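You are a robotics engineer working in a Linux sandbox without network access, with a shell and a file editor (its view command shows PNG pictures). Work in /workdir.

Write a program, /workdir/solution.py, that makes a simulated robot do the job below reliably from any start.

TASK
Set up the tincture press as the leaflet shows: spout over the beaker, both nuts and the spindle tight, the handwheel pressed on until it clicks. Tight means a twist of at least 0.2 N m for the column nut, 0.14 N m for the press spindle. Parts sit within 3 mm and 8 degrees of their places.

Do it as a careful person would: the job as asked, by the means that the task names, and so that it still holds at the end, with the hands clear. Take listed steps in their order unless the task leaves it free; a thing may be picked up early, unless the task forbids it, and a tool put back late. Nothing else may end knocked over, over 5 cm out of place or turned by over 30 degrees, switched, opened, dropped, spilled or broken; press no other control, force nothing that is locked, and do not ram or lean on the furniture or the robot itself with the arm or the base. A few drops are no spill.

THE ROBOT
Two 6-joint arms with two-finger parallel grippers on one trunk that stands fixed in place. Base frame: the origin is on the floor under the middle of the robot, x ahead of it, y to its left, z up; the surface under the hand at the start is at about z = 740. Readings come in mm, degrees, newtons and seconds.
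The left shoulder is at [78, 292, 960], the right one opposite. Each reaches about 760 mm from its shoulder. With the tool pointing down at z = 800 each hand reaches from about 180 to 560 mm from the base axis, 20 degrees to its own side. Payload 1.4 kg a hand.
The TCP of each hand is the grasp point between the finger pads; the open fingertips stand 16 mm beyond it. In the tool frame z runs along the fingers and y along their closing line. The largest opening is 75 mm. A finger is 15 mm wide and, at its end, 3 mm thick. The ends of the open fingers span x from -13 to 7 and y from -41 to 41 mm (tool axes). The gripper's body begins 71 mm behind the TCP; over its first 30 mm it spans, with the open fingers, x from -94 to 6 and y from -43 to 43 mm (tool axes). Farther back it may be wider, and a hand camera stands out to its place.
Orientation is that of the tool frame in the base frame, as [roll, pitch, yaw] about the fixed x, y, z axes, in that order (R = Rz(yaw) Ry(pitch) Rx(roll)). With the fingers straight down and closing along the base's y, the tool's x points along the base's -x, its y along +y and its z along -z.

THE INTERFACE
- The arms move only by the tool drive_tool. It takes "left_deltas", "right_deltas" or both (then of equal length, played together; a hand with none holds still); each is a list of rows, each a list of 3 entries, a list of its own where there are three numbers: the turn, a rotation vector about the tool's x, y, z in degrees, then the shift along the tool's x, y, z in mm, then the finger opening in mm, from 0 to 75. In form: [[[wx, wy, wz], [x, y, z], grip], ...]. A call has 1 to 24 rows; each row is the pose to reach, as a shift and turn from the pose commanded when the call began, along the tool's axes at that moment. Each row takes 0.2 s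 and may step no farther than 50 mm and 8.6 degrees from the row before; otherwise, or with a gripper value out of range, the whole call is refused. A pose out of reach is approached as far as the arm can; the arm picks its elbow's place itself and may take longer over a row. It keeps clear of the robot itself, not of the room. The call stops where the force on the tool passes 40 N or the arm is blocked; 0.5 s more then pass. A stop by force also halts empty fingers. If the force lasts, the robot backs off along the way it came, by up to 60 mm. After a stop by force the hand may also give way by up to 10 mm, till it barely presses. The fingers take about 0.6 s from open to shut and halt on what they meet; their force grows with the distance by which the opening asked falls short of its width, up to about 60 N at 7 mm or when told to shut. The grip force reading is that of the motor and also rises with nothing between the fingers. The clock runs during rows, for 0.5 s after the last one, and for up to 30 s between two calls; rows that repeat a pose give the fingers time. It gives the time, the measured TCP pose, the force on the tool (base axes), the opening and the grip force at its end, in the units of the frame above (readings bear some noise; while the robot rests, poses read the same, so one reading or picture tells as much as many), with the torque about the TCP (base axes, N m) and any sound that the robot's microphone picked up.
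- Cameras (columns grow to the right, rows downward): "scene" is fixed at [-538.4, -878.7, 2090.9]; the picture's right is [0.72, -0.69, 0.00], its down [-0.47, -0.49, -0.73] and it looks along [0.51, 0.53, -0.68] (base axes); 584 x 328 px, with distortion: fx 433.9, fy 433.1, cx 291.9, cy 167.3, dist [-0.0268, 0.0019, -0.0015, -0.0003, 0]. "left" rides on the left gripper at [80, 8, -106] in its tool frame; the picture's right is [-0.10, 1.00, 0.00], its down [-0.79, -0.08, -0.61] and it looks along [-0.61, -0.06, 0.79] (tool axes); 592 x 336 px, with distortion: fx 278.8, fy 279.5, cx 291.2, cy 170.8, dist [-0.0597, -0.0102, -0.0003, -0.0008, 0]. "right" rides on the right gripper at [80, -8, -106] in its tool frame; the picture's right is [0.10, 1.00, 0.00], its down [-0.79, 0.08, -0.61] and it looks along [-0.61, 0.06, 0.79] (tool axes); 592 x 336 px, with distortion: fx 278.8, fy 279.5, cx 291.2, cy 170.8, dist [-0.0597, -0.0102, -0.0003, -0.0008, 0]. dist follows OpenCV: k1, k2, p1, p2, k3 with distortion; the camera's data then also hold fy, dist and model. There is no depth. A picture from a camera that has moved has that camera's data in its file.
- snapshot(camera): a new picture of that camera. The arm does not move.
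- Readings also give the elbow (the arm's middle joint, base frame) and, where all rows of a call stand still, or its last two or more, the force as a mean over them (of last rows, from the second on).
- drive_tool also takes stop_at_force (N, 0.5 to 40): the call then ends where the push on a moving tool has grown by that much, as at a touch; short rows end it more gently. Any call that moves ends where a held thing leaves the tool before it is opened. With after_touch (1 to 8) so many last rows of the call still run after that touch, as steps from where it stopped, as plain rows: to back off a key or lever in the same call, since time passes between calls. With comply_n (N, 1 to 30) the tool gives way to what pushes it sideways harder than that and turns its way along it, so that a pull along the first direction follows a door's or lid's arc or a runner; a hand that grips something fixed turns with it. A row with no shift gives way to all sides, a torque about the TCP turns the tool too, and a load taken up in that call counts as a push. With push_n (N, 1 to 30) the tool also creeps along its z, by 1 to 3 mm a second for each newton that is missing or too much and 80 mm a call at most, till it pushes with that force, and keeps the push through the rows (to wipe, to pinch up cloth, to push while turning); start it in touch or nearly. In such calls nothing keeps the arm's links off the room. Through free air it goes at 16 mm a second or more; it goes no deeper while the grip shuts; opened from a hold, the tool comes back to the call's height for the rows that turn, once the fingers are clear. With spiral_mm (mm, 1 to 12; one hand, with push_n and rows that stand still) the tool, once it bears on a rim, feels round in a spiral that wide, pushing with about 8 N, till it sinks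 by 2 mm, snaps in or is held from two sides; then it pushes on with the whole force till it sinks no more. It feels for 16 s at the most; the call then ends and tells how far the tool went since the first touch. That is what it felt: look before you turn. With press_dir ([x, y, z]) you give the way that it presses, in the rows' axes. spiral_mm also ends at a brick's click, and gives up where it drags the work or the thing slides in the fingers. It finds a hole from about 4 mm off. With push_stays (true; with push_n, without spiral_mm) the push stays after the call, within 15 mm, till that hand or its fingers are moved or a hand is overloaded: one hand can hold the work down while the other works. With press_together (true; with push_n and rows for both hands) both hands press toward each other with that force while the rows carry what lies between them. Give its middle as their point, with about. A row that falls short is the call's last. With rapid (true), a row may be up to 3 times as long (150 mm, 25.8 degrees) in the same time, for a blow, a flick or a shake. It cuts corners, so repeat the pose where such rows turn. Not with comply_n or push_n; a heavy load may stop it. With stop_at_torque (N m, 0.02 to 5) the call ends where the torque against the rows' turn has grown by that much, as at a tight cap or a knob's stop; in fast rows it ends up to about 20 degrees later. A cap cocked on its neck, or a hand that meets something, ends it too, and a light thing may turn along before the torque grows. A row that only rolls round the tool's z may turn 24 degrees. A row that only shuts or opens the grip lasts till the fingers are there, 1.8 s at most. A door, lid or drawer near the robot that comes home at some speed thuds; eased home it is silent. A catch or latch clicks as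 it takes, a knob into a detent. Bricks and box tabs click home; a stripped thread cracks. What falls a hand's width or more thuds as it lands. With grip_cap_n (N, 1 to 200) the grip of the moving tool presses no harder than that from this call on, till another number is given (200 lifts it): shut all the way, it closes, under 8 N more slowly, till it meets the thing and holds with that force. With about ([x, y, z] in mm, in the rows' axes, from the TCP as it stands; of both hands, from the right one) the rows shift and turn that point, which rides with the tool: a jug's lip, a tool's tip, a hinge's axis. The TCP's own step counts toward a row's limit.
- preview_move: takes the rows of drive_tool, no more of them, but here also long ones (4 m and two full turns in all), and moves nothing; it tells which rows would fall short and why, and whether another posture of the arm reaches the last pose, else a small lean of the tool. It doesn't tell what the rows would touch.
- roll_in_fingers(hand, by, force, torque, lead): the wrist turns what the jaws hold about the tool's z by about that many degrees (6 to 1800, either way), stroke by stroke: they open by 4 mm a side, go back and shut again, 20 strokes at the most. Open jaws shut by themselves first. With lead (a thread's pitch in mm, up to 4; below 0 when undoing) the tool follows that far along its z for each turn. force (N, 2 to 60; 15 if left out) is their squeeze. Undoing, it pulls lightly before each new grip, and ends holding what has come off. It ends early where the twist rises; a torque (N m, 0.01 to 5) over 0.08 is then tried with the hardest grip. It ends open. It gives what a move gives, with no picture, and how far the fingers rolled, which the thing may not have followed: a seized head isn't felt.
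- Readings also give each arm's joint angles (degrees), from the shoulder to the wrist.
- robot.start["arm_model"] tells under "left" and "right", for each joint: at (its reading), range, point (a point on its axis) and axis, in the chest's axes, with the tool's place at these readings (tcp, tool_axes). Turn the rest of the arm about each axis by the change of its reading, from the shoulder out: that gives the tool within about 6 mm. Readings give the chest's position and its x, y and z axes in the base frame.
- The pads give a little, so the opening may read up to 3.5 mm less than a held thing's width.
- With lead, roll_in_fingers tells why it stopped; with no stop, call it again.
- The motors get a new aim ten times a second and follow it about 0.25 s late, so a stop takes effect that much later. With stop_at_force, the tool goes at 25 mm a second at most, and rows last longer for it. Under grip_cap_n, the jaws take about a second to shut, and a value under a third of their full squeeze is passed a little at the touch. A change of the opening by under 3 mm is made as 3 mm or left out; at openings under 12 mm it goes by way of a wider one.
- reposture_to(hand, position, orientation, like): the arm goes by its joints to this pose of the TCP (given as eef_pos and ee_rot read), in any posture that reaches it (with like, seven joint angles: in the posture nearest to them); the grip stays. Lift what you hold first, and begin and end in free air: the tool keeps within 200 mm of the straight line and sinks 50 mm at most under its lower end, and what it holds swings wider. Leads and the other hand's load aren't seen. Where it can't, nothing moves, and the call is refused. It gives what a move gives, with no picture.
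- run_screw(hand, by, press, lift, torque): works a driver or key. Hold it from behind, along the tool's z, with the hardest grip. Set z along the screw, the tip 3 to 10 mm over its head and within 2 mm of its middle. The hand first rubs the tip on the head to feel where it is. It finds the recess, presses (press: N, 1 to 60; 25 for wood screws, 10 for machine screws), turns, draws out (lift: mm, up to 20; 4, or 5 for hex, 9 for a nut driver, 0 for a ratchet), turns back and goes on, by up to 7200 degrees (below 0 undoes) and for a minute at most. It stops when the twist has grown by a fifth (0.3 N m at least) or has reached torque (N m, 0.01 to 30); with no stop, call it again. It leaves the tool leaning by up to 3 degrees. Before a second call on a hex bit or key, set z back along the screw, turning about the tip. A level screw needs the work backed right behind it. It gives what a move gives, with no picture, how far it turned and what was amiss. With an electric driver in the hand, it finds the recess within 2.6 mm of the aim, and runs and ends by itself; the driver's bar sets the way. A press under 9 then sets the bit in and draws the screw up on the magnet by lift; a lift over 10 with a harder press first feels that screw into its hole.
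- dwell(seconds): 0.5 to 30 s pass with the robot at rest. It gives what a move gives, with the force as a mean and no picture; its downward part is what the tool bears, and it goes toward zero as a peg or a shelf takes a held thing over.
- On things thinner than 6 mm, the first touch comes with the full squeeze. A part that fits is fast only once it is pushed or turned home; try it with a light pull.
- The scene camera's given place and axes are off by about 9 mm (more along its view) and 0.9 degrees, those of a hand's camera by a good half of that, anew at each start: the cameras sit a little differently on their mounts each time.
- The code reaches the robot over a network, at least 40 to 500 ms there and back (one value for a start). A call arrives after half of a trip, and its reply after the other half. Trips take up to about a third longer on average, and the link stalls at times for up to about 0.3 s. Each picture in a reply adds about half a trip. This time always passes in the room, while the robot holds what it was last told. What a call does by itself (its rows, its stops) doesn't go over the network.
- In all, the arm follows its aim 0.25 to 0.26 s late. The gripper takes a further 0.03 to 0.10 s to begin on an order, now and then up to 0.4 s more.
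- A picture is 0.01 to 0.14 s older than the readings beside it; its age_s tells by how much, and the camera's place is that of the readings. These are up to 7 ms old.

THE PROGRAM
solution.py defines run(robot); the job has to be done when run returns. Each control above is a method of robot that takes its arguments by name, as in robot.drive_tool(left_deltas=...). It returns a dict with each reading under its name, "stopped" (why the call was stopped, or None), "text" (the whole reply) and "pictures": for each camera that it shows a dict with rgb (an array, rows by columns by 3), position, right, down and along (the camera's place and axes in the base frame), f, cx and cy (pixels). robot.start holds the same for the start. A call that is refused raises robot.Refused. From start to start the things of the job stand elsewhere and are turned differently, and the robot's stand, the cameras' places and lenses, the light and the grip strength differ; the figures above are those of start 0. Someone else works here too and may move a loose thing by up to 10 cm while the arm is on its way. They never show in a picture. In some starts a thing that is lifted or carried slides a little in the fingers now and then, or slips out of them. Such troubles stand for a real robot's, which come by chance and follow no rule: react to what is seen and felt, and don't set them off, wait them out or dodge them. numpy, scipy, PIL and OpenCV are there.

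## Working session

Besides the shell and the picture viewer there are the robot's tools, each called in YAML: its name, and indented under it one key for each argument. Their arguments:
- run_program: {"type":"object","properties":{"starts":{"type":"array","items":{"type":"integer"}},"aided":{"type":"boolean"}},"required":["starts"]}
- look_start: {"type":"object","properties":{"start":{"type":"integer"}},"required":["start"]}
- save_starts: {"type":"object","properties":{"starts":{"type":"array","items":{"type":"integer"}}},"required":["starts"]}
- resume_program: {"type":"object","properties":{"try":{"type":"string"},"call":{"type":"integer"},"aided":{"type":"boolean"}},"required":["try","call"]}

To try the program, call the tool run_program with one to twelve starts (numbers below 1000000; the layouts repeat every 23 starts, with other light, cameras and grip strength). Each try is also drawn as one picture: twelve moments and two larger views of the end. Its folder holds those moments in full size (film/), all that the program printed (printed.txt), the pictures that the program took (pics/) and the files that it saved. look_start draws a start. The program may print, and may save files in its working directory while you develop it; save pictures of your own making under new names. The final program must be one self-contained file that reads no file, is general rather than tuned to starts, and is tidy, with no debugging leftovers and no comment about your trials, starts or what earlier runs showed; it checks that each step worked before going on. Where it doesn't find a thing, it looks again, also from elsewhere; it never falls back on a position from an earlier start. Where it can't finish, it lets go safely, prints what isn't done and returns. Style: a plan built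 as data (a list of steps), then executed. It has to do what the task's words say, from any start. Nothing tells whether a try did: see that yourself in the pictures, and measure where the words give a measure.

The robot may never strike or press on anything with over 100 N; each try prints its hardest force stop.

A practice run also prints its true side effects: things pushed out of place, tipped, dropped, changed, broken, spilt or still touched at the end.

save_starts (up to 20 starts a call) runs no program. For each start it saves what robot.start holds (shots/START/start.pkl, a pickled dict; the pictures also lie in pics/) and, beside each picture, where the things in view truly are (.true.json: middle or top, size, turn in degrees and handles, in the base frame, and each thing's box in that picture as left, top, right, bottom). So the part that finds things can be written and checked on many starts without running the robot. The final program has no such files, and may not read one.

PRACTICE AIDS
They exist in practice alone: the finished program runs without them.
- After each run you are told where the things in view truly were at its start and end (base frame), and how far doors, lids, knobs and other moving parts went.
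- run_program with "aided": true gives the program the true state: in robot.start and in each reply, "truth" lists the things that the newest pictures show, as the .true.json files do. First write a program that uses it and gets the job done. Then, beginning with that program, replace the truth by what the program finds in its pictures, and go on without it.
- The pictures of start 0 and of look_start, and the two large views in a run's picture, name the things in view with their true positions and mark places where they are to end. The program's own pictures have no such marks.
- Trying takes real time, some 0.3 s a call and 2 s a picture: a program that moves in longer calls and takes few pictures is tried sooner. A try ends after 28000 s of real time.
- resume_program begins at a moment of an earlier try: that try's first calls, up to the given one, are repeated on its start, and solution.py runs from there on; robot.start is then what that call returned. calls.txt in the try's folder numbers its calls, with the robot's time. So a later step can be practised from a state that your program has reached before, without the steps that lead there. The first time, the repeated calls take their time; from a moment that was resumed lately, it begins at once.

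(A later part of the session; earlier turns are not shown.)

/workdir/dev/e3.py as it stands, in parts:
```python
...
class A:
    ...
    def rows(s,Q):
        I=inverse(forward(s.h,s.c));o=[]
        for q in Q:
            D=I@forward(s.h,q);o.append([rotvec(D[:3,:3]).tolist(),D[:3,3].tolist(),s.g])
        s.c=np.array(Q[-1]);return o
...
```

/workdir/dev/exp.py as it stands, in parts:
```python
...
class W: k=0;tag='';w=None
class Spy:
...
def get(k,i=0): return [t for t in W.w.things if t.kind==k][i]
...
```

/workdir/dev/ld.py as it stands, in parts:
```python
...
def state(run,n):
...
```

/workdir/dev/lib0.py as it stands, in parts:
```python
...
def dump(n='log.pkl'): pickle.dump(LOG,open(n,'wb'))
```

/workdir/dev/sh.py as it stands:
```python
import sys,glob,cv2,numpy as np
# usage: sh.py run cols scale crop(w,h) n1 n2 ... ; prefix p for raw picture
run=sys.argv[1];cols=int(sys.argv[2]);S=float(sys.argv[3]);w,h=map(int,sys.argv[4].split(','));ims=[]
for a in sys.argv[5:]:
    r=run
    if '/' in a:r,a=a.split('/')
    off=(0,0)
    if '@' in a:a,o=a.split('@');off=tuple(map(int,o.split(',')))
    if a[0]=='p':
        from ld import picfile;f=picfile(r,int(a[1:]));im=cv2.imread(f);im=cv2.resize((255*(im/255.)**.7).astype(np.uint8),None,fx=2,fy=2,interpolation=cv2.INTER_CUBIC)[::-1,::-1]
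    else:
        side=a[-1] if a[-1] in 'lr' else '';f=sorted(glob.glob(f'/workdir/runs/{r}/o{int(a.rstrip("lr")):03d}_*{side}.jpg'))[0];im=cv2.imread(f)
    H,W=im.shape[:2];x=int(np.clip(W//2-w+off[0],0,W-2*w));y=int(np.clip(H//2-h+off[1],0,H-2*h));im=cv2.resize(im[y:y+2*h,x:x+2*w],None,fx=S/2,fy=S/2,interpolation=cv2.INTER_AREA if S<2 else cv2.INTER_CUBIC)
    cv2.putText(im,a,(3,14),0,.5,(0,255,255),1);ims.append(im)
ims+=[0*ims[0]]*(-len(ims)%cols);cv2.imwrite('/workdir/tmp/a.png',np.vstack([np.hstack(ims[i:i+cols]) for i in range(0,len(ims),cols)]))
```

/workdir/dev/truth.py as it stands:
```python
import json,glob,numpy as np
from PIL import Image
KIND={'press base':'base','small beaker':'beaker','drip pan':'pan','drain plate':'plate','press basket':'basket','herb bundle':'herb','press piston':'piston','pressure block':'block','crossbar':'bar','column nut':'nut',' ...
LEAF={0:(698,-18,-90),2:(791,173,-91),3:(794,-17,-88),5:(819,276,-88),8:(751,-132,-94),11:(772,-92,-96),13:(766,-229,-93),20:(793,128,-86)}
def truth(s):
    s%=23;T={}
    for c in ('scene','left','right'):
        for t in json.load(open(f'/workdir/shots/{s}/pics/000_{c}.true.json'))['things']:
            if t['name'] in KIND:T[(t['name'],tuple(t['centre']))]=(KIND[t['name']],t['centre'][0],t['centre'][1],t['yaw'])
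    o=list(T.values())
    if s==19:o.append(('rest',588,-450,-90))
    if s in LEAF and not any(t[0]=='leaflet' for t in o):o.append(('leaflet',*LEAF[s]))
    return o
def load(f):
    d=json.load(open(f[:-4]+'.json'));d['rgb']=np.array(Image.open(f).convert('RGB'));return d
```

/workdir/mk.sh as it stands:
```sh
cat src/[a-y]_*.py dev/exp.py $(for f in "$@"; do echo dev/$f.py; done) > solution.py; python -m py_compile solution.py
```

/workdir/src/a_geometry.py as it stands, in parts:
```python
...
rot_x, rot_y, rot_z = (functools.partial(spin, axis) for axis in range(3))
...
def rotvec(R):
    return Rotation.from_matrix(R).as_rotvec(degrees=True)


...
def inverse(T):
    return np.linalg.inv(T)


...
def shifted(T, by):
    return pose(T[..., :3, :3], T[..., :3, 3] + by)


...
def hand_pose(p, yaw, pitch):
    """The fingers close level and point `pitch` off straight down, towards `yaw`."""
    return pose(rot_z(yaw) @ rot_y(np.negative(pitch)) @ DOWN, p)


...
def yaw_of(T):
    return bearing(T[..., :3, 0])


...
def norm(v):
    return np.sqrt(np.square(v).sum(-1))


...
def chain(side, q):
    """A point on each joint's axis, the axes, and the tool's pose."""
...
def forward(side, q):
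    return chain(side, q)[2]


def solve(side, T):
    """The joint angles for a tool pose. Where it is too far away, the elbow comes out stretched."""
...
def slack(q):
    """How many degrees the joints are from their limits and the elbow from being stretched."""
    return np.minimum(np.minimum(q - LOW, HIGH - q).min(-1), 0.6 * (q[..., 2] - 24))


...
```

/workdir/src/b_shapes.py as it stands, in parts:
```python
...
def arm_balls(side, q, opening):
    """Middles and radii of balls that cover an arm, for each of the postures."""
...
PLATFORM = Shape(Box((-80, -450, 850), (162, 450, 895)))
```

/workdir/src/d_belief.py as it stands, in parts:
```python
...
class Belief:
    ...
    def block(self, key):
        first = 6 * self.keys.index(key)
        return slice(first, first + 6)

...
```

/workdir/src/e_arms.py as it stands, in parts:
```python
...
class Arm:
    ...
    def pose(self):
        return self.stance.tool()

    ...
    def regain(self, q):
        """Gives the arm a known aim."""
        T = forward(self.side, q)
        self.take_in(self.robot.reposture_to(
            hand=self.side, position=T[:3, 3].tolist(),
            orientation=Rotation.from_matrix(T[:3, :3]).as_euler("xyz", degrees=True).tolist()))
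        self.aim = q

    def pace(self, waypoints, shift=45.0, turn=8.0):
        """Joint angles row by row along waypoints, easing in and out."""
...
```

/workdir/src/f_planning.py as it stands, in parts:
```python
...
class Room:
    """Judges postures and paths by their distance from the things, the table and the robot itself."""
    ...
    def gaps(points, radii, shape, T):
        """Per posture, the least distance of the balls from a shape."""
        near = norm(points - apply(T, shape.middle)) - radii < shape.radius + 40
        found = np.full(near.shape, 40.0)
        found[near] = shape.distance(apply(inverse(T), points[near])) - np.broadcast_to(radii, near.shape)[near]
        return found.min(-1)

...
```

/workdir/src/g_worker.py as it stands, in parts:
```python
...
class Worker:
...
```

```bash
cd /workdir; cat > dev/nt.sh <<'E'
# usage: nt.sh run-prefix starts... ; compact notes
p=$1; shift
for s in "$@"; do echo "== $s"; grep -v '^offsets\|^see #\|^  File\|^    \S\|^     *[~^]\|^Traceback' runs/${p}_start$s/notes.txt | sed 's/np.float64//g;s/  */ /g;s/\[ /[/g' | cut -c1-${C:-170}; done
E
sh dev/nt.sh 014 7 21 6 12 0
```

```text
== 7
bush False
 in hand [23.7 -0.1 17. ] open 29.4 (785.0, 39.0, 3)
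 # 31 hover rel [-1.1 -0.2 40. ] [0.5 -0.3] s0.33 (969.0, -137.0, 4) pitch 19
 # 34 settle [0.21, -0.27, 0.36, 0.09, 0.41, 0.17] rel [-0.6 -1.9 30.4] [-0.2 -0.5] s0.34 (961.0, -137.0, 4)
 # 37 settle [0.1, -0.07, 0.28, -0.0, 0.24, 0.21] rel [-0.4 -1.6 30.1] [-0.2 -0.3] s0.34 (961.0, -137.0, 4)
 # 40 settle [0.06, 0.11, 0.06, 0.25, 0.05, 0.03] rel [0.2 -1.6 30.1] [-0.4 -0.2] s0.31 (961.0, -137.0, 4)
 # 43 settle [-0.02, 0.29, -0.05, -0.12, -0.13, -0.01] rel [-0. 0.7 30.9] [1.5 0.1] s0.37 (961.0, -137.0, 4)
 # 46 touch rel [-0.4 -0.3 25.7] [-0.8 -0.1] s0.56 (956.0, -137.0, 2) lag [-0. 1.8 -0. 0.1 0.1 0. ]
 # 49 press 4 rel [-0.8 -0.5 26. ] [-0. 0.3] s0.55 (956.0, -137.0, 1) lag [-0. 1.7 0.9 -0.3 0.2 -0. ]
 # 53 settle [-0.25, 0.12, 0.09, -0.01, -0.2, -0.2] rel [0.2 -0.1 30.2] [-0.5 0.1] s0.60 (960.0, -137.0, 1)
 # 56 touch rel [-0.1 0.4 25.7] [-1.3 -0.2] s0.61 (955.0, -137.0, 1) lag [-0. 1.9 -0.1 0.2 0. 0.1]
 # 59 press 4 rel [-0. 1. 9.3] [-1. -0.4] s0.23 (941.0, -137.0, 4) lag [0.1 -0.2 0.3 0.5 0.1 0.3]
 # 62 down rel [-0.9 1.3 7.2] [0.9 0.5] s0.25 (940.0, -137.0, 4)
 # 65 down rel [-0.8 1.3 7.1] [0.9 0.5] s0.24 (940.0, -137.0, 4)
 # 68 down rel [-0.9 1.4 7. ] [0.8 0.5] s0.23 (940.0, -137.0, 4)
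 # 73 placed rel [-0.3 2.7 15.2] [-2.1 -0.3] s0.43 (940.0, -137.0, 4)
<run_path>.Setback: bar high

== 21
bush True
 in hand [20.9 -0.1 26.8] open 27.2 (785.0, 62.0, 2)
 # 29 hover rel [5.7 5.3 31.6] [2. -0.9] s0.29 (960.0, 173.0, 2) pitch 48
 # 32 settle [0.12, -0.1, 0.62, 0.46, 0.11, 0.11] rel [3.4 2.1 26.4] [0.3 -0.6] s0.39 (954.0, 174.0, 1)
 # 35 settle [0.09, 0.33, 0.59, 0.45, 0.07, -0.03] rel [3.8 2.7 22.5] [0.8 -1.1] s0.40 (950.0, 175.0, 1)
 # 38 settle [0.0, 0.61, 0.54, 0.51, 0.07, -0.04] rel [3.4 2.4 19.5] [0.8 -1.3] s0.38 (947.0, 175.0, 1)
 # 41 settle [0.05, 0.54, 0.56, 0.36, 0.27, 0.11] rel [3.3 2.3 20.3] [1. -1.1] s0.37 (949.0, 175.0, 1)
 # 44 touch rel [3.2 2.1 16.1] [1.2 -1.4] s0.32 (945.0, 175.0, 1) lag [-0. 1. -0.8 -0.3 -0.1 -0. ]
 # 47 press 4 rel [3.3 2.2 15.1] [0.3 -0.9] s0.43 (945.0, 175.0, 0) lag [-0.1 1.9 0.1 3.1 0.6 -0. ]
 # 50 down rel [3.3 2. -0.3] [0.4 -0.5] s0.58 (929.0, 175.0, 0)
 # 55 placed rel [1.5 1.7 -0. ] [0.4 -0.2] s0.69 (929.0, 175.0, 0)
 in hand [6.5 0.2 16.1] open 26.5
 sweep 322.5 457.5
 # 70 hover rel [-2.2 2.4 23.3] [0.7 1.2] s0.77 (966.0, 83.0, 3) pitch 44
 # 73 settle [-0.03, -0.19, 0.8, -0.43, -0.39, -0.01] rel [1.3 1.5 11.7] [0.6 0.4] s0.74 (954.0, 84.0, 2)
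 # 76 settle [-0.02, -0.1, -0.22, 0.2, -0.25, 0.08] rel [1.2 0.4 15.6] [0.1 0.4] s0.72 (958.0, 84.0, 2)
 # 79 settle [0.1, 0.13, -0.92, 0.64, -0.0, 0.08] rel [-0.6 0.6 17.7] [0. 0.1] s0.74 (961.0, 83.0, 2)
 # 82 touch rel [-0.9 0.5 17.1] [-0. 0.1] s0.74 (959.0, 83.0, 2) lag [0. 3.2 0.2 -0.3 0. 0. ]
 # 85 press 4 rel [2.1 4. 9.3] [0.8 -0.3] s0.72 (952.0, 83.0, 1) lag [0. 1.5 1.8 -0.8 -1.8 -0. ]
 # 88 first rel [-5.1 11.3 7.6] [3.4 1.8] s0.36 (949.0, -45.0, 2)
 # 89 drive_tool heard: thud
 regrip pitch 50 270.0 405.0
 #94 stroke 0 total 128 lag 1.0 Tz 0.17 0.05 F [-1.4 0.6 -6.7] zh 5.5 rel [0. 0. 5.5] [-0. -0.] s0.10 (750.0, -30.0, 0)
 #100 stroke 1 total 263 lag 1.1 Tz -3.13 0.05 F [15.8 -1.4 0.6] zh 0.4 rel [-0. 0. 5.5] [-0. 0.] s0.17 (750.0, -30.0, 0)
 #106 stroke 2 total 398 lag 0.7 Tz -4.35 0.07 F [22.7 -2.5 3.3] zh 0.5 rel [-0. 0. 5.5] [-0. 0.] s0.11 (750.0, -30.0, 0)
 #111 stroke 3 total 533 lag 0.4 Tz -0.89 0.06 F [4.5 0.2 -4.4] zh 14.1 rel [0. 0. 5.5] [0. -0.] s0.17 (750.0, -30.0, 0)
 #116 stroke 4 total 668 lag 0.5 Tz -5.60 0.07 F [28.3 -3.5 6.5] zh 11.8 rel [0. 0. 5.5] [0. 0.] s0.16 (750.0, -30.0, 0)
 #121 stroke 5 total 803 lag 0.5 Tz -6.52 0.06 F [33. -4.1 8.6] zh 11.9 rel [0. 0. 5.5] [-0. -0.] s0.10 (750.0, -30.0, 0)
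 #126 stroke 6 total 938 lag 0.7 Tz -4.62 0.06 F [22.7 -2.3 4.2] zh 12.6 rel [0. 0. 5.5] [0. -0.] s0.20 (750.0, -30.0, 0)
 #131 stroke 7 total 1073 lag 0.6 Tz -4.84 0.05 F [24.3 -2.8 4.5] zh 13.1 rel [0. 0. 5.5] [-0. -0.] s0.18 (750.0, -30.0, 0)
 #136 stroke 8 total 1208 lag 0.6 Tz -3.84 0.05 F [19.1 -1.4 2.4] zh 12.5 rel [-0. -0. 5.5] [0. -0.] s0.16 (750.0, -30.0, 0)
 #141 stroke 9 total 1343 lag 0.6 Tz -4.15 0.06 F [20.9 -2.2 2.9] zh 13.5 rel [-0. 0. 5.5] [-0. -0.] s0.16 (750.0, -30.0, 0)
 #146 stroke 10 total 1478 lag 0.4 Tz -4.48 0.06 F [22.7 -2.1 3.6] zh 13.1 rel [-0. 0. 5.5] [-0. -0.] s0.15 (750.0, -30.0, 0)
 #151 stroke 11 total 1613 lag 0.4 Tz -4.67 0.06 F [23.6 -2.9 4.7] zh 11.4 rel [0. 0. 5.5] [-0. 0.] s0.11 (750.0, -30.0, 0)
 #156 stroke 12 total 1748 lag 0.5 Tz -4.05 0.08 F [20.6 -2. 2.6] zh 13.5 rel [0. 0. 5.5] [0. 0.] s0.18 (750.0, -30.0, 0)
 #161 stroke 13 total 1883 lag 0.7 Tz -4.34 0.06 F [21.4 -2.2 3.6] zh 11.9 rel [0. 0. 5.5] [0. 0.] s0.15 (750.0, -30.0, 0)
 #166 stroke 14 total 2018 lag 0.7 Tz -3.59 0.05 F [17.5 -1.6 1.8] zh 12.3 rel [0. -0. 5.5] [0. 0.] s0.13 (750.0, -30.0, 0)
 #171 stroke 15 total 2153 lag 0.6 Tz -2.64 0.03 F [12.8 -1. -0.1] zh 12.3 rel [0. -0. 5.5] [0. -0.] s0.22 (750.0, -30.0, 0)
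 #176 stroke 16 total 2288 lag 0.7 Tz -3.71 0.0 F [18.4 -1.6 1.8] zh 13.4 rel [0. 0. 5.5] [-0. 0.] s0.15 (750.0, -30.0, 0)
 #181 stroke 17 total 2423 lag 0.6 Tz -6.26 0.04 F [31.3 -3.6 7.9] zh 12.0 rel [-0. 0. 5.5] [-0. -0.] s0.14 (750.0, -30.0, 0)
 #186 stroke 18 total 2558 lag 0.7 Tz -2.29 0.05 F [11.2 -0.7 -1. ] zh 12.6 rel [-0. 0. 5.5] [0. -0.] s0.14 (750.0, -30.0, 0)
 #191 stroke 19 total 2693 lag 0.6 Tz -0.56 0.06 F [2.4 0.6 -4.8] zh 12.4 rel [0. 0. 5.5] [-0. 0.] s0.17 (750.0, -30.0, 0)
 #196 stroke 20 total 2828 lag 0.5 Tz -4.61 0.08 F [23.4 -2.6 4. ] zh 13.0 rel [0. 0. 5.5] [-0. 0.] s0.14 (750.0, -30.0, 0)
 #201 stroke 21 total 2963 lag 0.3 Tz -3.11 0.06 F [16.1 -1.4 0.7] zh 13.5 rel [-0. 0. 5.5] [-0. 0.] s0.14 (750.0, -30.0, 0)
 # 204 wind 0.3 turned [0.2 0.1 -0.7] Tz -5.27 [-0.04, 0.04, 0.03]
 # 205 wind 0.3 turned [-0.2 -0.3 -0.6] Tz -16.26 [-0.07, -0.01, 0.0]
 # 206 wind 0.45 turned [0.1 -0.2 -1.2] Tz -18.86 [-0.04, -0.02, 0.05]
 # 207 wind 0.45 turned [0.6 0.3 -1.3] Tz -23.77 [-0.02, -0.03, -0.03]
 # 208 wind 0.6 turned [0.8 0.4 -1.8] Tz 2.61 [0.0, -0.02, 0.04]
 # 209 wind 0.6 turned [1.1 0.7 -1.7] Tz -10.61 [0.02, 0.03, 0.03]
 # 210 wind 0.8 turned [1.1 0.7 -2.3] Tz -7.52 [0.05, 0.0, 0.03]
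 # 211 wind 0.8 turned [0.5 -0. -2.3] Tz -17.02 [0.0, -0.08, 0.03]
 # 212 wind 1.1 turned [1.7 1.8 -3.5] Tz 16.1 [0.04, -0.03, 0.08]
 # 213 wind 1.1 turned [1.9 2. -3.6] Tz -12.17 [0.0, -0.02, 0.02]
<run_path>.Setback: a pose is out of reach

== 6
bush True
 in hand [20.6 -1.1 27.9] open 27.0 (774.0, 158.0, 2)
 # 26 drive_tool heard: thud | stopped in row 18 (right hand): the held thing left the tool; the commanded pose is now the measured one
<run_path>.Setback: stopped in row 18 (right hand): the held thing left the tool; the commanded pose is now the measured one

== 12
bush True
 in hand [20.2 -0.6 27.4] open 27.1 (782.0, -89.0, 2)
 # 26 drive_tool heard: thud | stopped in row 12 (right hand): the held thing left the tool; the commanded pose is now the measured one
<run_path>.Setback: stopped in row 12 (right hand): the held thing left the tool; the commanded pose is now the measured one

== 0
bush False
 in hand [39.4 0.3 2.9] open 29.4 (789.0, 107.0, 1)
 # 29 hover rel [5.7 2.7 45.7] [0.9 -1.4] s0.64 (973.0, -107.0, 3) pitch 23
 # 32 settle [0.02, 0.2, -0.76, 0.73, -0.77, -0.19] rel [3.4 0. 33.2] [0.2 -0.9] s0.70 (961.0, -107.0, 2)
 # 35 settle [-0.07, 0.16, -0.47, 0.36, -0.88, -0.15] rel [2.9 0.3 33.1] [0.1 -0.9] s0.71 (961.0, -107.0, 2)
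 # 38 settle [-0.16, 0.39, -0.51, 0.23, -0.89, -0.19] rel [3.2 0.1 31.7] [0. -0.9] s0.76 (959.0, -107.0, 1)
 # 41 settle [-0.12, 0.34, 0.04, -0.43, 0.01, 0.09] rel [-0.1 0.7 29.1] [0.2 0.1] s0.75 (957.0, -107.0, 1)
 # 44 touch rel [-0.2 0.9 28.7] [0.2 0.2] s0.75 (956.0, -107.0, 2) lag [-0.1 2.5 -0.7 0.7 -0.1 -0.1]
 # 47 press 4 rel [-0.1 1. 28.7] [2.3 0.1] s0.77 (956.0, -106.0, 4) lag [0. 3.1 -0.5 1.6 0.4 -0.4]
 # 51 settle [-0.31, -1.75, 0.99, -0.64, 0.85, 0.7] rel [-3.5 -1.1 38.1] [1.8 0.9] s0.67 (966.0, -106.0, 3)
 # 54 settle [-0.23, -1.34, 0.53, -0.6, 0.5, 0.16] rel [-2.7 -1.2 37.6] [1.3 0.9] s0.71 (965.0, -106.0, 3)
 # 57 settle [-0.06, -0.89, 0.52, -0.47, 0.45, 0.08] rel [-1.9 -1.4 34.9] [0.9 0.6] s0.75 (963.0, -107.0, 2)
 # 60 settle [-0.05, -0.77, 0.31, 0.18, 0.42, 0.07] rel [-1. -3.4 34.8] [0.3 0.4] s0.73 (963.0, -107.0, 2)
 # 63 touch rel [-1. -3.2 34.8] [0.3 0.4] s0.74 (963.0, -107.0, 2) lag [-0.1 3.4 -0.7 0.1 -0.2 -0.1]
 # 66 press 4 rel [-0.3 -5.5 27.6] [-0.2 0.1] s0.69 (956.0, -107.0, 1) lag [0.1 2.3 0.7 -0.8 -0.1 -0.2]
 # 70 settle [0.33, -1.04, -0.96, 1.11, 0.26, 0.62] rel [2.6 0.4 43. ] [1.5 0.3] s0.70 (971.0, -107.0, 3)
 # 73 settle [0.23, -1.0, -0.95, 0.67, 0.14, 0.54] rel [2.2 1.3 42.7] [1.7 0.3] s0.70 (970.0, -107.0, 3)
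 # 76 settle [0.21, -1.11, -0.96, 0.69, 0.07, 0.5] rel [2.1 1.2 42.5] [1.6 0.3] s0.71 (970.0, -107.0, 3)
 # 79 settle [0.22, -1.12, -0.91, 0.64, 0.05, 0.5] rel [2.2 1.3 42.2] [1.6 0.3] s0.68 (970.0, -107.0, 3)
 # 82 touch rel [2.3 1.2 42. ] [1.6 0.3] s0.71 (970.0, -107.0, 3) lag [-0.2 4.6 -0.1 -0.1 -0. -0.3]
 # 85 press 4 rel [3.2 -6.3 38.4] [0.9 0.6] s0.77 (966.0, -107.0, 2) lag [-0.6 3.6 1.3 -1.8 -0.3 -0.8]
 # 89 settle [0.78, -2.15, -1.13, 1.35, 1.12, 1.01] rel [3.1 0.5 50. ] [2.4 1.2] s0.68 (978.0, -107.0, 4)
 # 92 settle [0.32, -1.65, -0.32, 0.63, 0.64, 0.35] rel [1.2 -1.6 43.2] [1.4 1. ] s0.68 (971.0, -107.0, 3)
 # 95 settle [0.22, -1.02, -0.43, 0.2, 0.68, 0.38] rel [1. 0.6 40.2] [1.3 1. ] s0.70 (968.0, -107.0, 3)
 # 98 touch rel [1.2 0.7 36. ] [0.7 0.8] s0.77 (964.0, -107.0, 2) lag [-0.2 3.6 -0.3 0.1 -0.3 -0.3]
 # 101 press 4 rel [-0.2 -3.8 29. ] [1. 0.3] s0.71 (957.0, -107.0, 2) lag [-0.1 3.1 -0. 0.4 0.1 0.1]
<run_path>.Setback: not in
```

```bash
cd /workdir; python dev/sh.py 014_start7 3 1.3 330,250 34r 34l 62l 014_start0/32l 014_start0/32r 014_start0/79r 014_start21/35l 014_start21/35r 014_start21/85r
```

```text
(no output)
```

View /workdir/tmp/a.png

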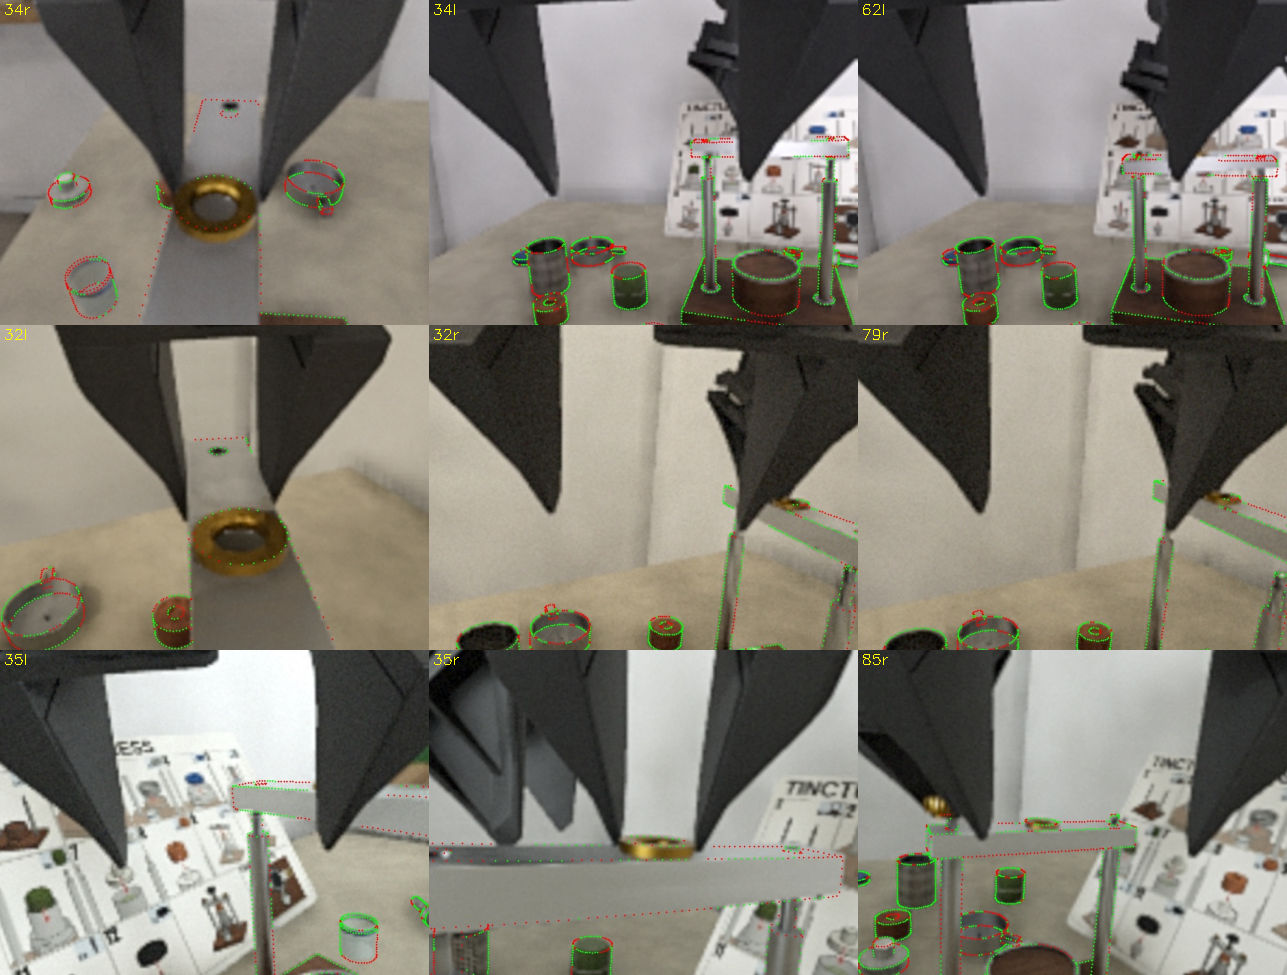

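```bash
cd /workdir; cat > dev/dr.py <<'E'
import sys;sys.path.insert(0,'dev')
from off import *
def drives(run):
    h=open(f'runs/{run}/drives.pkl','rb');D=[]
    while 1:
        try:D.append(pickle.load(h))
        except EOFError:return D
if __name__=='__main__':
    for d in drives(sys.argv[1]):
        if int(sys.argv[2])<=d['n']<=int(sys.argv[3]):print(d['n'],d['side'][0],d['by'],len(d['rows']),'q',d['after'].round(1),'lag',(d['rows'][-1]-d['after']).round(1))
E
python dev/dr.py 014_start0 24 80 | cut -c1-150; sed -n 76,82p runs/014_start0/calls.txt | cut -c1-200
```

```text
24 l glide 6 q [ 48.   46.4  81.5  29.4  78.5 -20.2] lag [-0.2 -2.4  0.1  0.6 -0.2 -0.5]
26 l travel 24 q [  5.7  21.2  78.4  72.9 111.9  79.6] lag [-0.1  0.5  0.3 -1.   0.1  0.4]
27 r travel 19 q [ 71.4  29.9  67.3  42.1 103.4  14.3] lag [-0.1 10.1 -8.1 -3.6  0.5 -0.1]
30 l settle 15 q [  5.6  21.1  81.3  70.9 112.7  79.5] lag [-0.  -0.6  0.4 -0.8  0.7  0.2]
33 l settle 14 q [  5.7  21.1  81.4  70.7 112.9  79.6] lag [ 0.1 -0.7  0.5 -0.8  1.2  0.3]
36 l settle 14 q [  5.6  21.2  81.6  70.4 112.9  79.5] lag [ 0.2 -1.   0.8 -0.8  1.7  0.4]
39 l settle 14 q [  5.6  21.1  82.2  69.7 113.8  79.8] lag [ 0.2 -1.1  0.5 -0.3  1.2  0.2]
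42 l enter 6 q [  5.6  21.1  82.3  69.4 113.9  79.8] lag [ 0.2  1.2  0.4 -0.1  1.1  0.3]
45 l enter 15 q [  5.5  19.   85.4  66.7 113.6  80. ] lag [ 0.3  1.7  0.7  0.6  1.6 -0.1]
48 l glide 2 q [  5.6  18.9  82.5  70.1 114.5  79.9] lag [ 0.6  1.6 -0.8  0.5  1.  -0.4]
49 l settle 15 q [  5.4  18.9  83.2  69.3 114.5  80.5] lag [ 0.5  0.8 -0.5  0.1  0.4 -0.5]
52 l settle 15 q [  5.6  19.3  82.9  69.4 114.3  79.8] lag [ 0.6  1.3 -0.5  0.4  0.3 -0.3]
55 l settle 14 q [  5.7  19.8  82.8  69.5 114.2  79.8] lag [ 0.5  1.5 -0.8  0.5  0.1 -0.3]
58 l settle 14 q [  5.9  19.8  82.7  70.1 114.2  79.8] lag [ 0.5  1.8 -0.8  0.1 -0.1 -0.3]
61 l enter 6 q [  5.9  19.9  82.7  70.2 114.2  79.8] lag [ 0.5  4.4 -0.8  0.1 -0.1 -0.3]
64 l enter 15 q [  5.9  19.6  84.5  68.8 114.   79.8] lag [ 0.7  3.4  0.4 -0.7  0.  -0.4]
67 l glide 3 q [  6.2  19.6  80.9  71.7 114.   79.9] lag [ 0.5  2.9 -0.2 -0.5 -0.3 -0.3]
68 l settle 15 q [  6.4  19.4  81.5  70.9 114.   80.5] lag [ 0.2  2.5  0.3 -0.9 -0.1 -0.9]
71 l settle 15 q [  6.4  19.5  81.6  70.6 114.1  80.3] lag [ 0.1  2.9  0.8 -1.  -0.2 -1.1]
74 l settle 15 q [  6.3  19.5  81.6  70.5 114.1  80.3] lag [ 0.   3.6  1.2 -1.4 -0.2 -1.3]
77 l settle 15 q [  6.3  19.4  81.7  70.5 114.1  80.3] lag [-0.1  4.1  1.7 -1.7 -0.2 -1.6]
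80 l enter 6 q [  6.3  19.5  81.6  70.6 114.1  80.3] lag [-0.1  7.7  1.7 -1.8 -0.2 -1.6]
76 89.8 s snapshot
77 90.9 s drive_tool
78 91.1 s snapshot
79 91.4 s snapshot
80 92.5 s drive_tool
81 92.7 s snapshot
82 93.0 s snapshot
```

View /workdir/runs/014_start0/film.png

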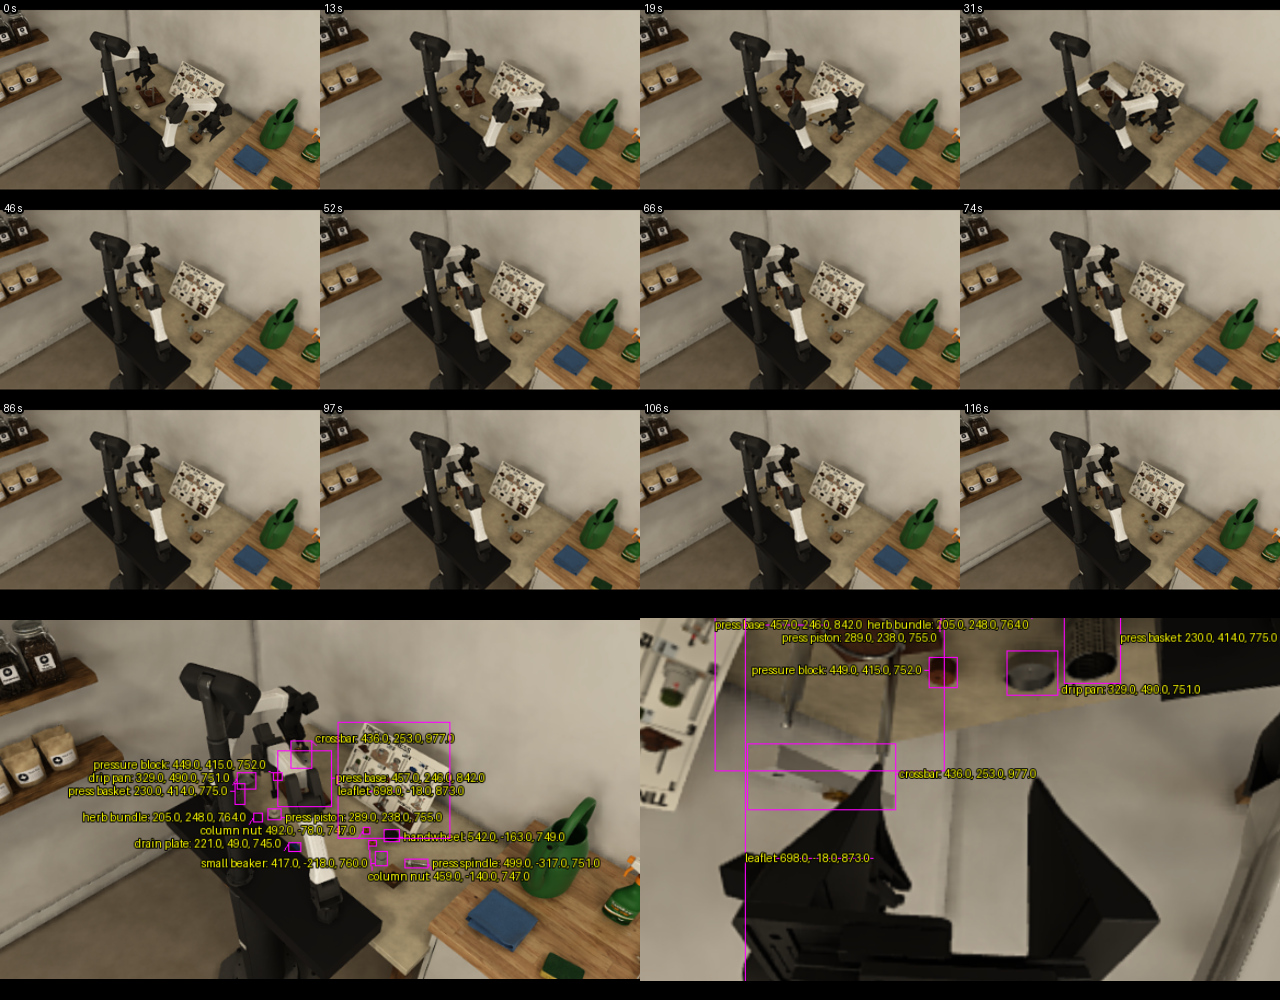

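```bash
cd /workdir; cat > tmp/t5.py <<'E'
import sys;sys.path.insert(0,'dev')
from dr import *
def gap(ql,qr,ol=30,orr=75):
    a,ra=arm_balls('left',ql,ol);b,rb=arm_balls('right',qr,orr);d=norm(a[:,None]-b)-ra[:,None]-rb;i,j=np.unravel_index(d.argmin(),d.shape);return round(d.min()),int(i),int(j),len(a),len(b),a[i].round(),b[j].round()
for run in sorted(glob.glob('runs/014_*')):
    D=drives(run[5:]);q={};best=[]
    for d in D:
        q[d['side']]=d['after']
        if len(q)==2:best.append((gap(q['left'],q['right']),d['n'],np.abs(d['rows'][-1]-d['after']).max().round(1)))
    best.sort(key=lambda x:x[0][0]);print(run,best[0])
D=drives('014_start0');d=[x for x in D if x['n']==27][0];l=[x for x in D if x['n']==26][0]
print(gap(l['after'],d['after']),gap(l['after'],d['rows'][-1]));print(chain('left',l['after'])[0].round(),chain('right',d['after'])[0].round(),forward('right',d['after'])[:3,3])
E
python tmp/t5.py; sh dev/nt.sh 014 13 | head -42
```

```text
runs/014_start0 ((35, 4, 233, 276, 243, array([ 156.,  290., 1157.]), array([ 230.,  191., 1127.])), 27, np.float64(10.1))
runs/014_start12 ((299, 265, 202, 276, 243, array([ 417.,  247., 1100.]), array([ 359.,  -83., 1066.])), 6, np.float64(0.8))
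runs/014_start13 ((29, 266, 84, 276, 243, array([ 219., -171., 1082.]), array([ 279., -176., 1054.])), 72, np.float64(1.3))
runs/014_start21 ((53, 265, 22, 276, 243, array([ 532.,  131., 1074.]), array([ 538.,   44., 1055.])), 27, np.float64(1.1))
runs/014_start6 ((296, 265, 202, 276, 243, array([ 415.,  243., 1097.]), array([ 358.,  -84., 1068.])), 6, np.float64(2.1))
runs/014_start7 ((53, 199, 2, 276, 243, array([ 153., -209., 1065.]), array([ 118., -322., 1057.])), 29, np.float64(1.2))
(35, 4, 233, 276, 243, array([ 156.,  290., 1157.]), array([ 230.,  191., 1127.])) (32, 4, 233, 276, 243, array([ 156.,  290., 1157.]), array([ 244.,  230., 1094.]))
[[  60.  300.  960.]
 [  80.  298.  960.]
 [ 175.  289. 1206.]
 [ 425.  264. 1224.]
 [ 435.  263. 1151.]
 [ 435.  263. 1151.]] [[  60. -300.  960.]
 [  66. -281.  960.]
 [ 108. -156. 1189.]
 [ 189.   81. 1217.]
 [ 204.  127. 1161.]
 [ 204.  127. 1161.]] [ 254.4  188.6 1008.7]
== 13
bush False
 in hand [0.6 -3.1 17.2] open 29.6 (790.0, 179.0, 2)
 # 29 hover rel [6.6 1.1 37.6] [0.9 -1.2] s0.78 (966.0, 168.0, 1) pitch 19
 # 32 settle [0.01, 0.18, 0.31, 0.21, -0.16, -0.07] rel [1.9 0.9 28.9] [-0.2 -0.6] s0.69 (958.0, 167.0, 1)
 # 35 settle [-0.01, 0.19, 0.01, 0.31, -0.16, 0.11] rel [1.8 0.2 30.3] [-0. -0.4] s0.72 (959.0, 167.0, 1)
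 # 38 settle [-0.01, 0.04, 0.06, 0.16, -0.05, 0.01] rel [1.1 0.3 31.1] [0.1 -0.2] s0.72 (960.0, 167.0, 1)
 # 41 touch rel [0.6 0.7 20.6] [0.9 -1.6] s0.72 (949.0, 167.0, 1) lag [-0. 1. 0. 0. -0.1 0.1]
 # 44 press 4 rel [0.8 0.1 16.1] [0.5 -0.4] s0.60 (945.0, 167.0, 1) lag [0.1 0.6 0.5 0.8 -0.1 -0. ]
 # 47 down rel [0.5 -0.4 16. ] [-0.7 1.1] s0.46 (945.0, 167.0, 2)
 # 50 down rel [0.7 -0.2 16.3] [-0.9 1.3] s0.44 (945.0, 167.0, 2)
 # 53 down rel [0.4 -0.4 15. ] [-0.7 1.4] s0.29 (929.0, 167.0, 1)
 # 58 placed rel [0.5 0.2 -0.1] [0.3 -0. ] s0.77 (929.0, 167.0, 0)
 in hand [6.3 0. 20.7] open 0.0
 sweep 232.5 367.5
 # 74 hover rel [0.3 2.1 25.1] [0.4 0.9] s0.24 (747.0, -150.0, 0) pitch 15
 # 77 settle [-0.14, -0.21, -0.32, -0.36, 0.13, -0.21] rel [-2.2 -0.6 16. ] [-0.2 0.9] s0.20 (747.0, -150.0, 0)
 # 80 settle [0.1, 0.01, -0.13, -0.28, 0.11, 0.13] rel [-0. -0.3 14.6] [0.1 0.3] s0.26 (747.0, -150.0, 0)
 # 83 touch rel [0.1 2.7 4.6] [1.9 -1.5] s0.15 (747.0, -150.0, 0) lag [-0.2 1.2 0. -0.1 -0. -0.1]
 # 86 press 4 rel [0.9 3.3 2.4] [1. -0.4] s0.14 (747.0, -150.0, 0) lag [-0.1 0.4 0.3 -0.1 -0.6 -0. ]
 # 89 first rel [5. 0.3 -3.9] [1.7 -0.8] s0.27 (747.0, -150.0, 0)
 regrip pitch 40 142.5 210.0
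 #95 stroke 0 total 128 lag 0.1 Tz -0.39 0.05 F [9.2 6.6 4.3] zh -3.8 rel [0. 0. -3.8] [-0. -0.] s0.30 (747.0, -150.0, 0)
 #101 stroke 1 total 195 lag 0.0 Tz -1.48 0.05 F [4.3 7.9 -0.2] zh -4.9 rel [-0. -0. -3.8] [0. -0.] s0.30 (747.0, -150.0, 0)
 #107 stroke 2 total 263 lag 0.2 Tz -1.44 0.04 F [4.3 7.1 -1.1] zh -2.3 rel [0. -0. -3.8] [0. -0.] s0.21 (747.0, -150.0, 0)
 #112 stroke 3 total 330 lag -0.0 Tz -1.15 0.04 F [2.8 6.3 0.3] zh -1.9 rel [0. 0. -3.8] [-0. 0.] s0.23 (747.0, -150.0, 0)
 #117 stroke 4 total 398 lag 0.0 Tz -1.66 0.03 F [5.1 8.7 2. ] zh -1.8 rel [0. -0. -3.8] [0. 0.] s0.22 (747.0, -150.0, 0)
 #122 stroke 5 total 465 lag 0.2 Tz -1.81 0.04 F [5.5 9.5 2.4] zh -2.2 rel [0. 0. -3.8] [-0. -0.] s0.18 (747.0, -150.0, 0)
 #127 stroke 6 total 533 lag 0.3 Tz -2.13 0.04 F [6.1 11.3 2.8] zh -1.7 rel [-0. 0. -3.8] [0. -0.] s0.24 (747.0, -150.0, 0)
 #132 stroke 7 total 600 lag 0.2 Tz -1.42 0.03 F [3. 8.3 0.5] zh -1.4 rel [0. 0. -3.8] [-0. -0.] s0.21 (747.0, -150.0, 0)
 #137 stroke 8 total 668 lag 0.3 Tz -1.60 0.03 F [4.3 8.5 1.2] zh -1.3 rel [0. 0. -3.8] [-0. 0.] s0.25 (747.0, -150.0, 0)
 # 139 drive_tool stopped in row 12 (right hand): the held thing left the tool; the commanded pose is now the measured one
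<run_path>.Setback: stopped in row 12 (right hand): the held thing left the tool; the commanded pose is now the measured one
```

```bash
cd /workdir; cat > tmp/t6.py <<'E'
import sys;sys.path.insert(0,'dev')
from dr import *
def gap(ql,qr,ol=30,orr=75):
    a,ra=arm_balls('left',ql,ol);b,rb=arm_balls('right',qr,orr);d=norm(a[:,None]-b)-ra[:,None]-rb;i,j=np.unravel_index(d.argmin(),d.shape);return round(d.min()),int(i),int(j)
for run in sorted(glob.glob('runs/014_*')):
    T={int(l.split()[0]):float(l.split()[1]) for l in open(run+'/calls.txt') if l[0].isdigit()}
    D=drives(run[5:]);q={};o=[]
    for d in D:
        q[d['side']]=d['after'];n=d['n'];k=len(d['rows'])
        if n>14 and k<=24 and n-1 in T and T[n]-T[n-1]<.2*k+.3:o.append(f"{n}{d['side'][0]} {d['by']} {k} {T[n]-T[n-1]:.1f} {gap(q['left'],q['right'])}")
    print(run,'; '.join(o[:8]))
E
python tmp/t6.py; python dev/dr.py 014_start21 66 87 | cut -c1-150;  grep "see #" runs/014_start7/notes.txt | cut -c1-100; grep "see #" runs/014_start13/notes.txt | cut -c1-100 | tail -4
```

```text
runs/014_start0 30l settle 15 1.4 (35, 4, 233); 33l settle 14 1.1 (35, 4, 233); 36l settle 14 1.4 (35, 4, 233); 39l settle 14 1.3 (36, 4, 233); 42l enter 6 1.4 (36, 4, 233); 58l settle 14 1.4 (38, 4, 233); 61l enter 6 1.2 (38, 4, 233); 64l enter 15 1.5 (39, 8, 233)
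runs/014_start12 
runs/014_start13 
runs/014_start21 80l enter 6 1.5 (53, 14, 233); 83l enter 15 1.6 (54, 272, 233)
runs/014_start6 
runs/014_start7 
67 l travel 16 q [ 40.   45.5  46.3  72.7 131.   67.8] lag [-0.1  0.6 -1.2 -0.8  1.1  0.3]
68 r travel 12 q [ 15.1  21.1  86.2  37.6  64.8 -28.7] lag [ 0.3  0.8 -0.7 -1.3 -0.6 -0.5]
71 l settle 15 q [ 40.1  45.2  49.7  70.1 132.2  68.2] lag [ 0.  -0.1 -1.   0.3  0.5  0. ]
74 l settle 14 q [ 40.3  45.2  48.8  70.5 132.5  68.1] lag [ 0.  -0.1 -0.4 -0.1  0.6 -0.1]
77 l settle 14 q [ 40.6  45.5  48.1  71.  132.8  68.1] lag [-0.1 -0.2  0.4 -0.6  0.5 -0.1]
80 l enter 6 q [ 40.6  45.6  48.1  70.9 132.8  68. ] lag [-0.1  2.8  0.4 -0.5  0.5 -0.1]
83 l enter 15 q [ 40.4  45.1  50.5  70.1 132.7  68. ] lag [-0.   1.1  1.9 -1.  -1.3 -0. ]
86 r travel 12 q [-20.6 -13.4 103.9  79.7  88.3   0.3] lag [-0.5 -0.8  0.7  0.8  0.7  0.6]
87 l screw 21 q [ 19.8  48.   45.1  75.5  49.4 -67.9] lag [-0.1  1.7  1.1 -0.7 -1.2 -0.8]
see # 18 bar r bar s0.84 err[-1.4  1.7  0. ] t0.0/0
see # 20 bar r bar s0.84 err[-1.2  1.7  0.1] t0.0/0
see # 23 bar r bar s0.75 err[-1.1  1.5  0.1] t0.0/0
see # 26 bar r bar s0.43 err[1.  1.4 0.8] t3.1/3
see # 61 nut r nut s0.89 err[-2.2 -2.9 -0. ] t0.0/0
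see # 63 nut r nut s0.93 err[-1.9 -2.4 -0. ] t0.0/0
see # 66 nut r nut s0.94 err[-1.9 -2.4 -0. ] t0.1/0
see # 69 nut r nut s0.00 err[  18.7 -105.5   50.5] t0.7/0
```

```bash
cd /workdir; python dev/sh.py 014_start7 3 2 200,300 23r 26r 31r; python - <<'E'
import sys;sys.path.insert(0,'dev')
from ld import *
for n in (23,26,31,34,46,49,62):
    B,V=state('014_start7',n);t=B.get('bar');b=B.block(t)
    print(n,t.local[:3,3],rotvec(t.local[:3,:3]),'sig',np.sqrt(np.diag(B.P)[b]),'world',rotvec(t.pose[:3,:3]@rot_z(-yaw_of(t.pose))), B.arms['right'].offset,B.arms['right'].stance.play)
E
```

```text
23 [ 238.94 -747.46  740.08] [-0.02  0.02 39.25] sig [0.75 0.63 0.1  0.11 0.09 0.28] world [-0.03  0.01  0.  ] [-0.1   1.22 -0.62  0.58 -0.88 -1.21] [ 0.01  0.12  0.09 -0.03 -0.19 -0.01]
26 [23.72 -0.12 16.96] [-175.97    1.07   29.  ] sig [0.67 0.56 0.55 1.01 0.29 0.28] world [ 1.99  2.36 -0.02] [-0.21  1.27 -0.55  0.5  -0.93 -1.23] [-0.21  0.11  0.1  -0.05 -0.1  -0.02]
31 [23.71 -0.31 16.99] [-175.96    0.99   28.98] sig [0.64 0.53 0.54 1.01 0.28 0.28] world [-0.43 -0.09  0.  ] [-0.16  1.32 -0.69  0.45 -0.98 -1.41] [ 0.05 -0.   -0.06 -0.11 -0.04 -0.04]
34 [23.66 -0.45 17.03] [-175.95    0.92   28.98] sig [0.63 0.52 0.54 1.01 0.28 0.28] world [-0.05  0.46 -0.  ] [-0.12  1.41 -0.76  0.44 -1.01 -1.48] [ 0.11  0.1  -0.03 -0.15 -0.11 -0.02]
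46 [23.32 -0.3  17.18] [-175.9     0.96   28.53] sig [0.53 0.47 0.49 0.53 0.18 0.24] world [0.68 0.64 0.  ] [-0.1   1.49 -0.95  0.56 -1.02 -1.6 ] [ 0.12 -0.05 -0.16  0.07 -0.16 -0.03]
49 [23.3  -0.11 17.19] [-176.49    0.77   28.7 ] sig [0.52 0.47 0.48 0.45 0.16 0.23] world [ 0.35 -0.17  0.  ] [-0.08  1.51 -1.01  0.61 -0.98 -1.64] [ 0.14 -0.07 -0.2   0.14  0.01 -0.09]
62 [23.21 -0.   17.23] [-177.      0.57   28.78] sig [0.49 0.45 0.47 0.35 0.14 0.22] world [-0.16 -0.89 -0.  ] [-0.06  1.6  -1.16  0.68 -0.99 -1.72] [ 0.04  0.03 -0.13 -0.03 -0.01 -0.01]
```

View /workdir/tmp/a.png

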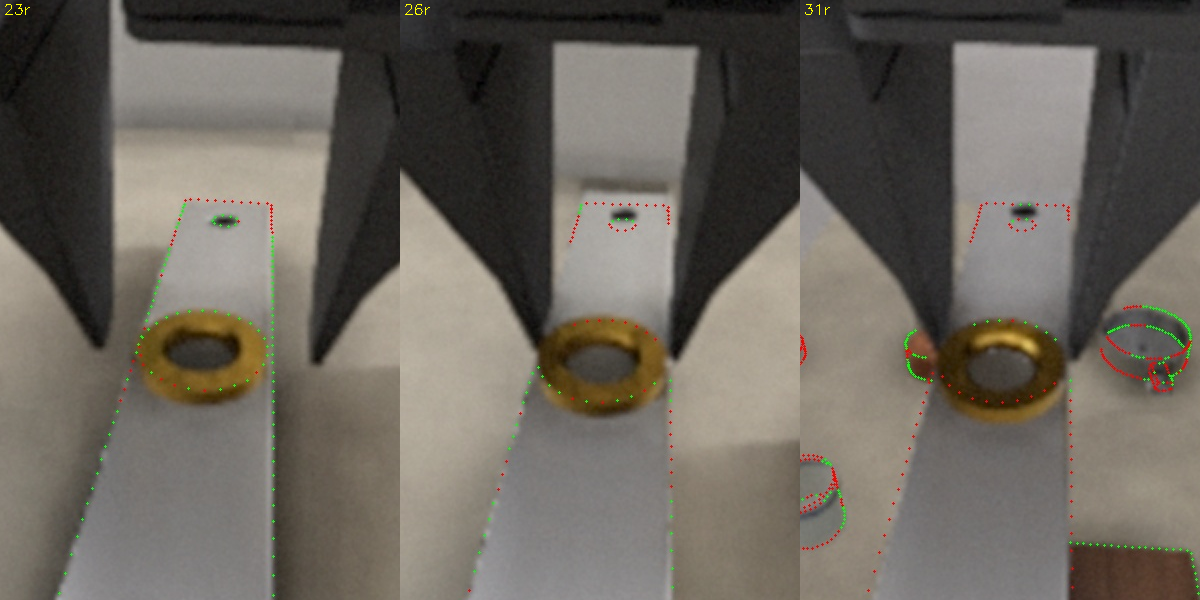

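```bash
cd /workdir; cat > dev/x6.py <<'E'
def prev(arm,Q,grip):
    back=inverse(forward(arm.side,arm.aim));rows=[]
    for q in Q:
        D=back@forward(arm.side,q);rows.append([rotvec(D[:3,:3]).tolist(),D[:3,3].tolist(),grip])
    return arm.robot.r.preview_move(**{arm.side+'_deltas':rows})
@guard
def run(robot):
    W.r=r=Spy(robot);W.w=w=Worker(r);L,R=w.arms;rng=np.random.default_rng();out=[]
    for a in w.arms:
        p=a.pose[:3,3];p[2]=max(p[2],995);a.regain(solve(a.side,hand_pose(p,0,8 if p[2]<1010 else 15)))
    def go(a,q):a.run(a.pace(np.array([a.aim,q]))+[q])
    home=solve('right',hand_pose([300,-380,1030],0,10));go(R,home)
    for T,op in ((hand_pose([430,150,1040],-20,30),30),(hand_pose([400,50,1040],-90,30),30),(hand_pose([480,200,1040],20,50),75)):
        L.run(L.pace(np.array([L.aim,solve('left',T)]))+[solve('left',T)]*3,op)
        n=0
        while n<25:
            q=solve('right',hand_pose([rng.uniform(150,520),rng.uniform(-50,300),rng.uniform(850,1100)],rng.uniform(-20,120),rng.uniform(-10,70)))
            if slack(q)<5:continue
            a,ra=arm_balls('left',L.joints,op);Q=np.linspace(home,q,49)[1:];b,rb=arm_balls('right',Q,75);g=(norm(b[:,:,None]-a)-ra-rb[:,None]).min((1,2))
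            if g.min()>0:continue
            k=np.argmax(g<-5) if g.min()<-5 else 47;j=max(np.argmax(g<130),1);Q=np.linspace(Q[j-1],Q[k],24);grip=rng.choice([0,75.])
            rep=prev(R,Q,float(grip));out.append(dict(kind='arm',left=L.joints,op=op,Q=Q,grip=grip,text=rep['text'],rep={k:v for k,v in rep.items() if k not in('pictures','truth','text')}));n+=1
    go(L,solve('left',hand_pose([300,450,1040],20,10)));n=0
    while n<40:
        q=solve('right',hand_pose([rng.uniform(100,300),rng.uniform(-600,100),rng.uniform(745,900)],rng.uniform(-90,120),rng.uniform(-20,60)))
        q0=solve('right',shifted(forward('right',q),[120,0,0]))
        if slack(q)<3 or slack(q0)<3:continue
        Q=np.linspace(q0,q,24);b,rb=arm_balls('right',Q,75);g=Room.gaps(b[:,6:],rb[6:],PLATFORM,pose())
        if g.min()>5 or g[0]<30:continue
        rep=prev(R,Q,75.);out.append(dict(kind='body',Q=Q,grip=75,text=rep['text']));n+=1
    pickle.dump(out,open('log.pkl','wb'))
E
sh mk.sh x6
```

```text
(no output)
```

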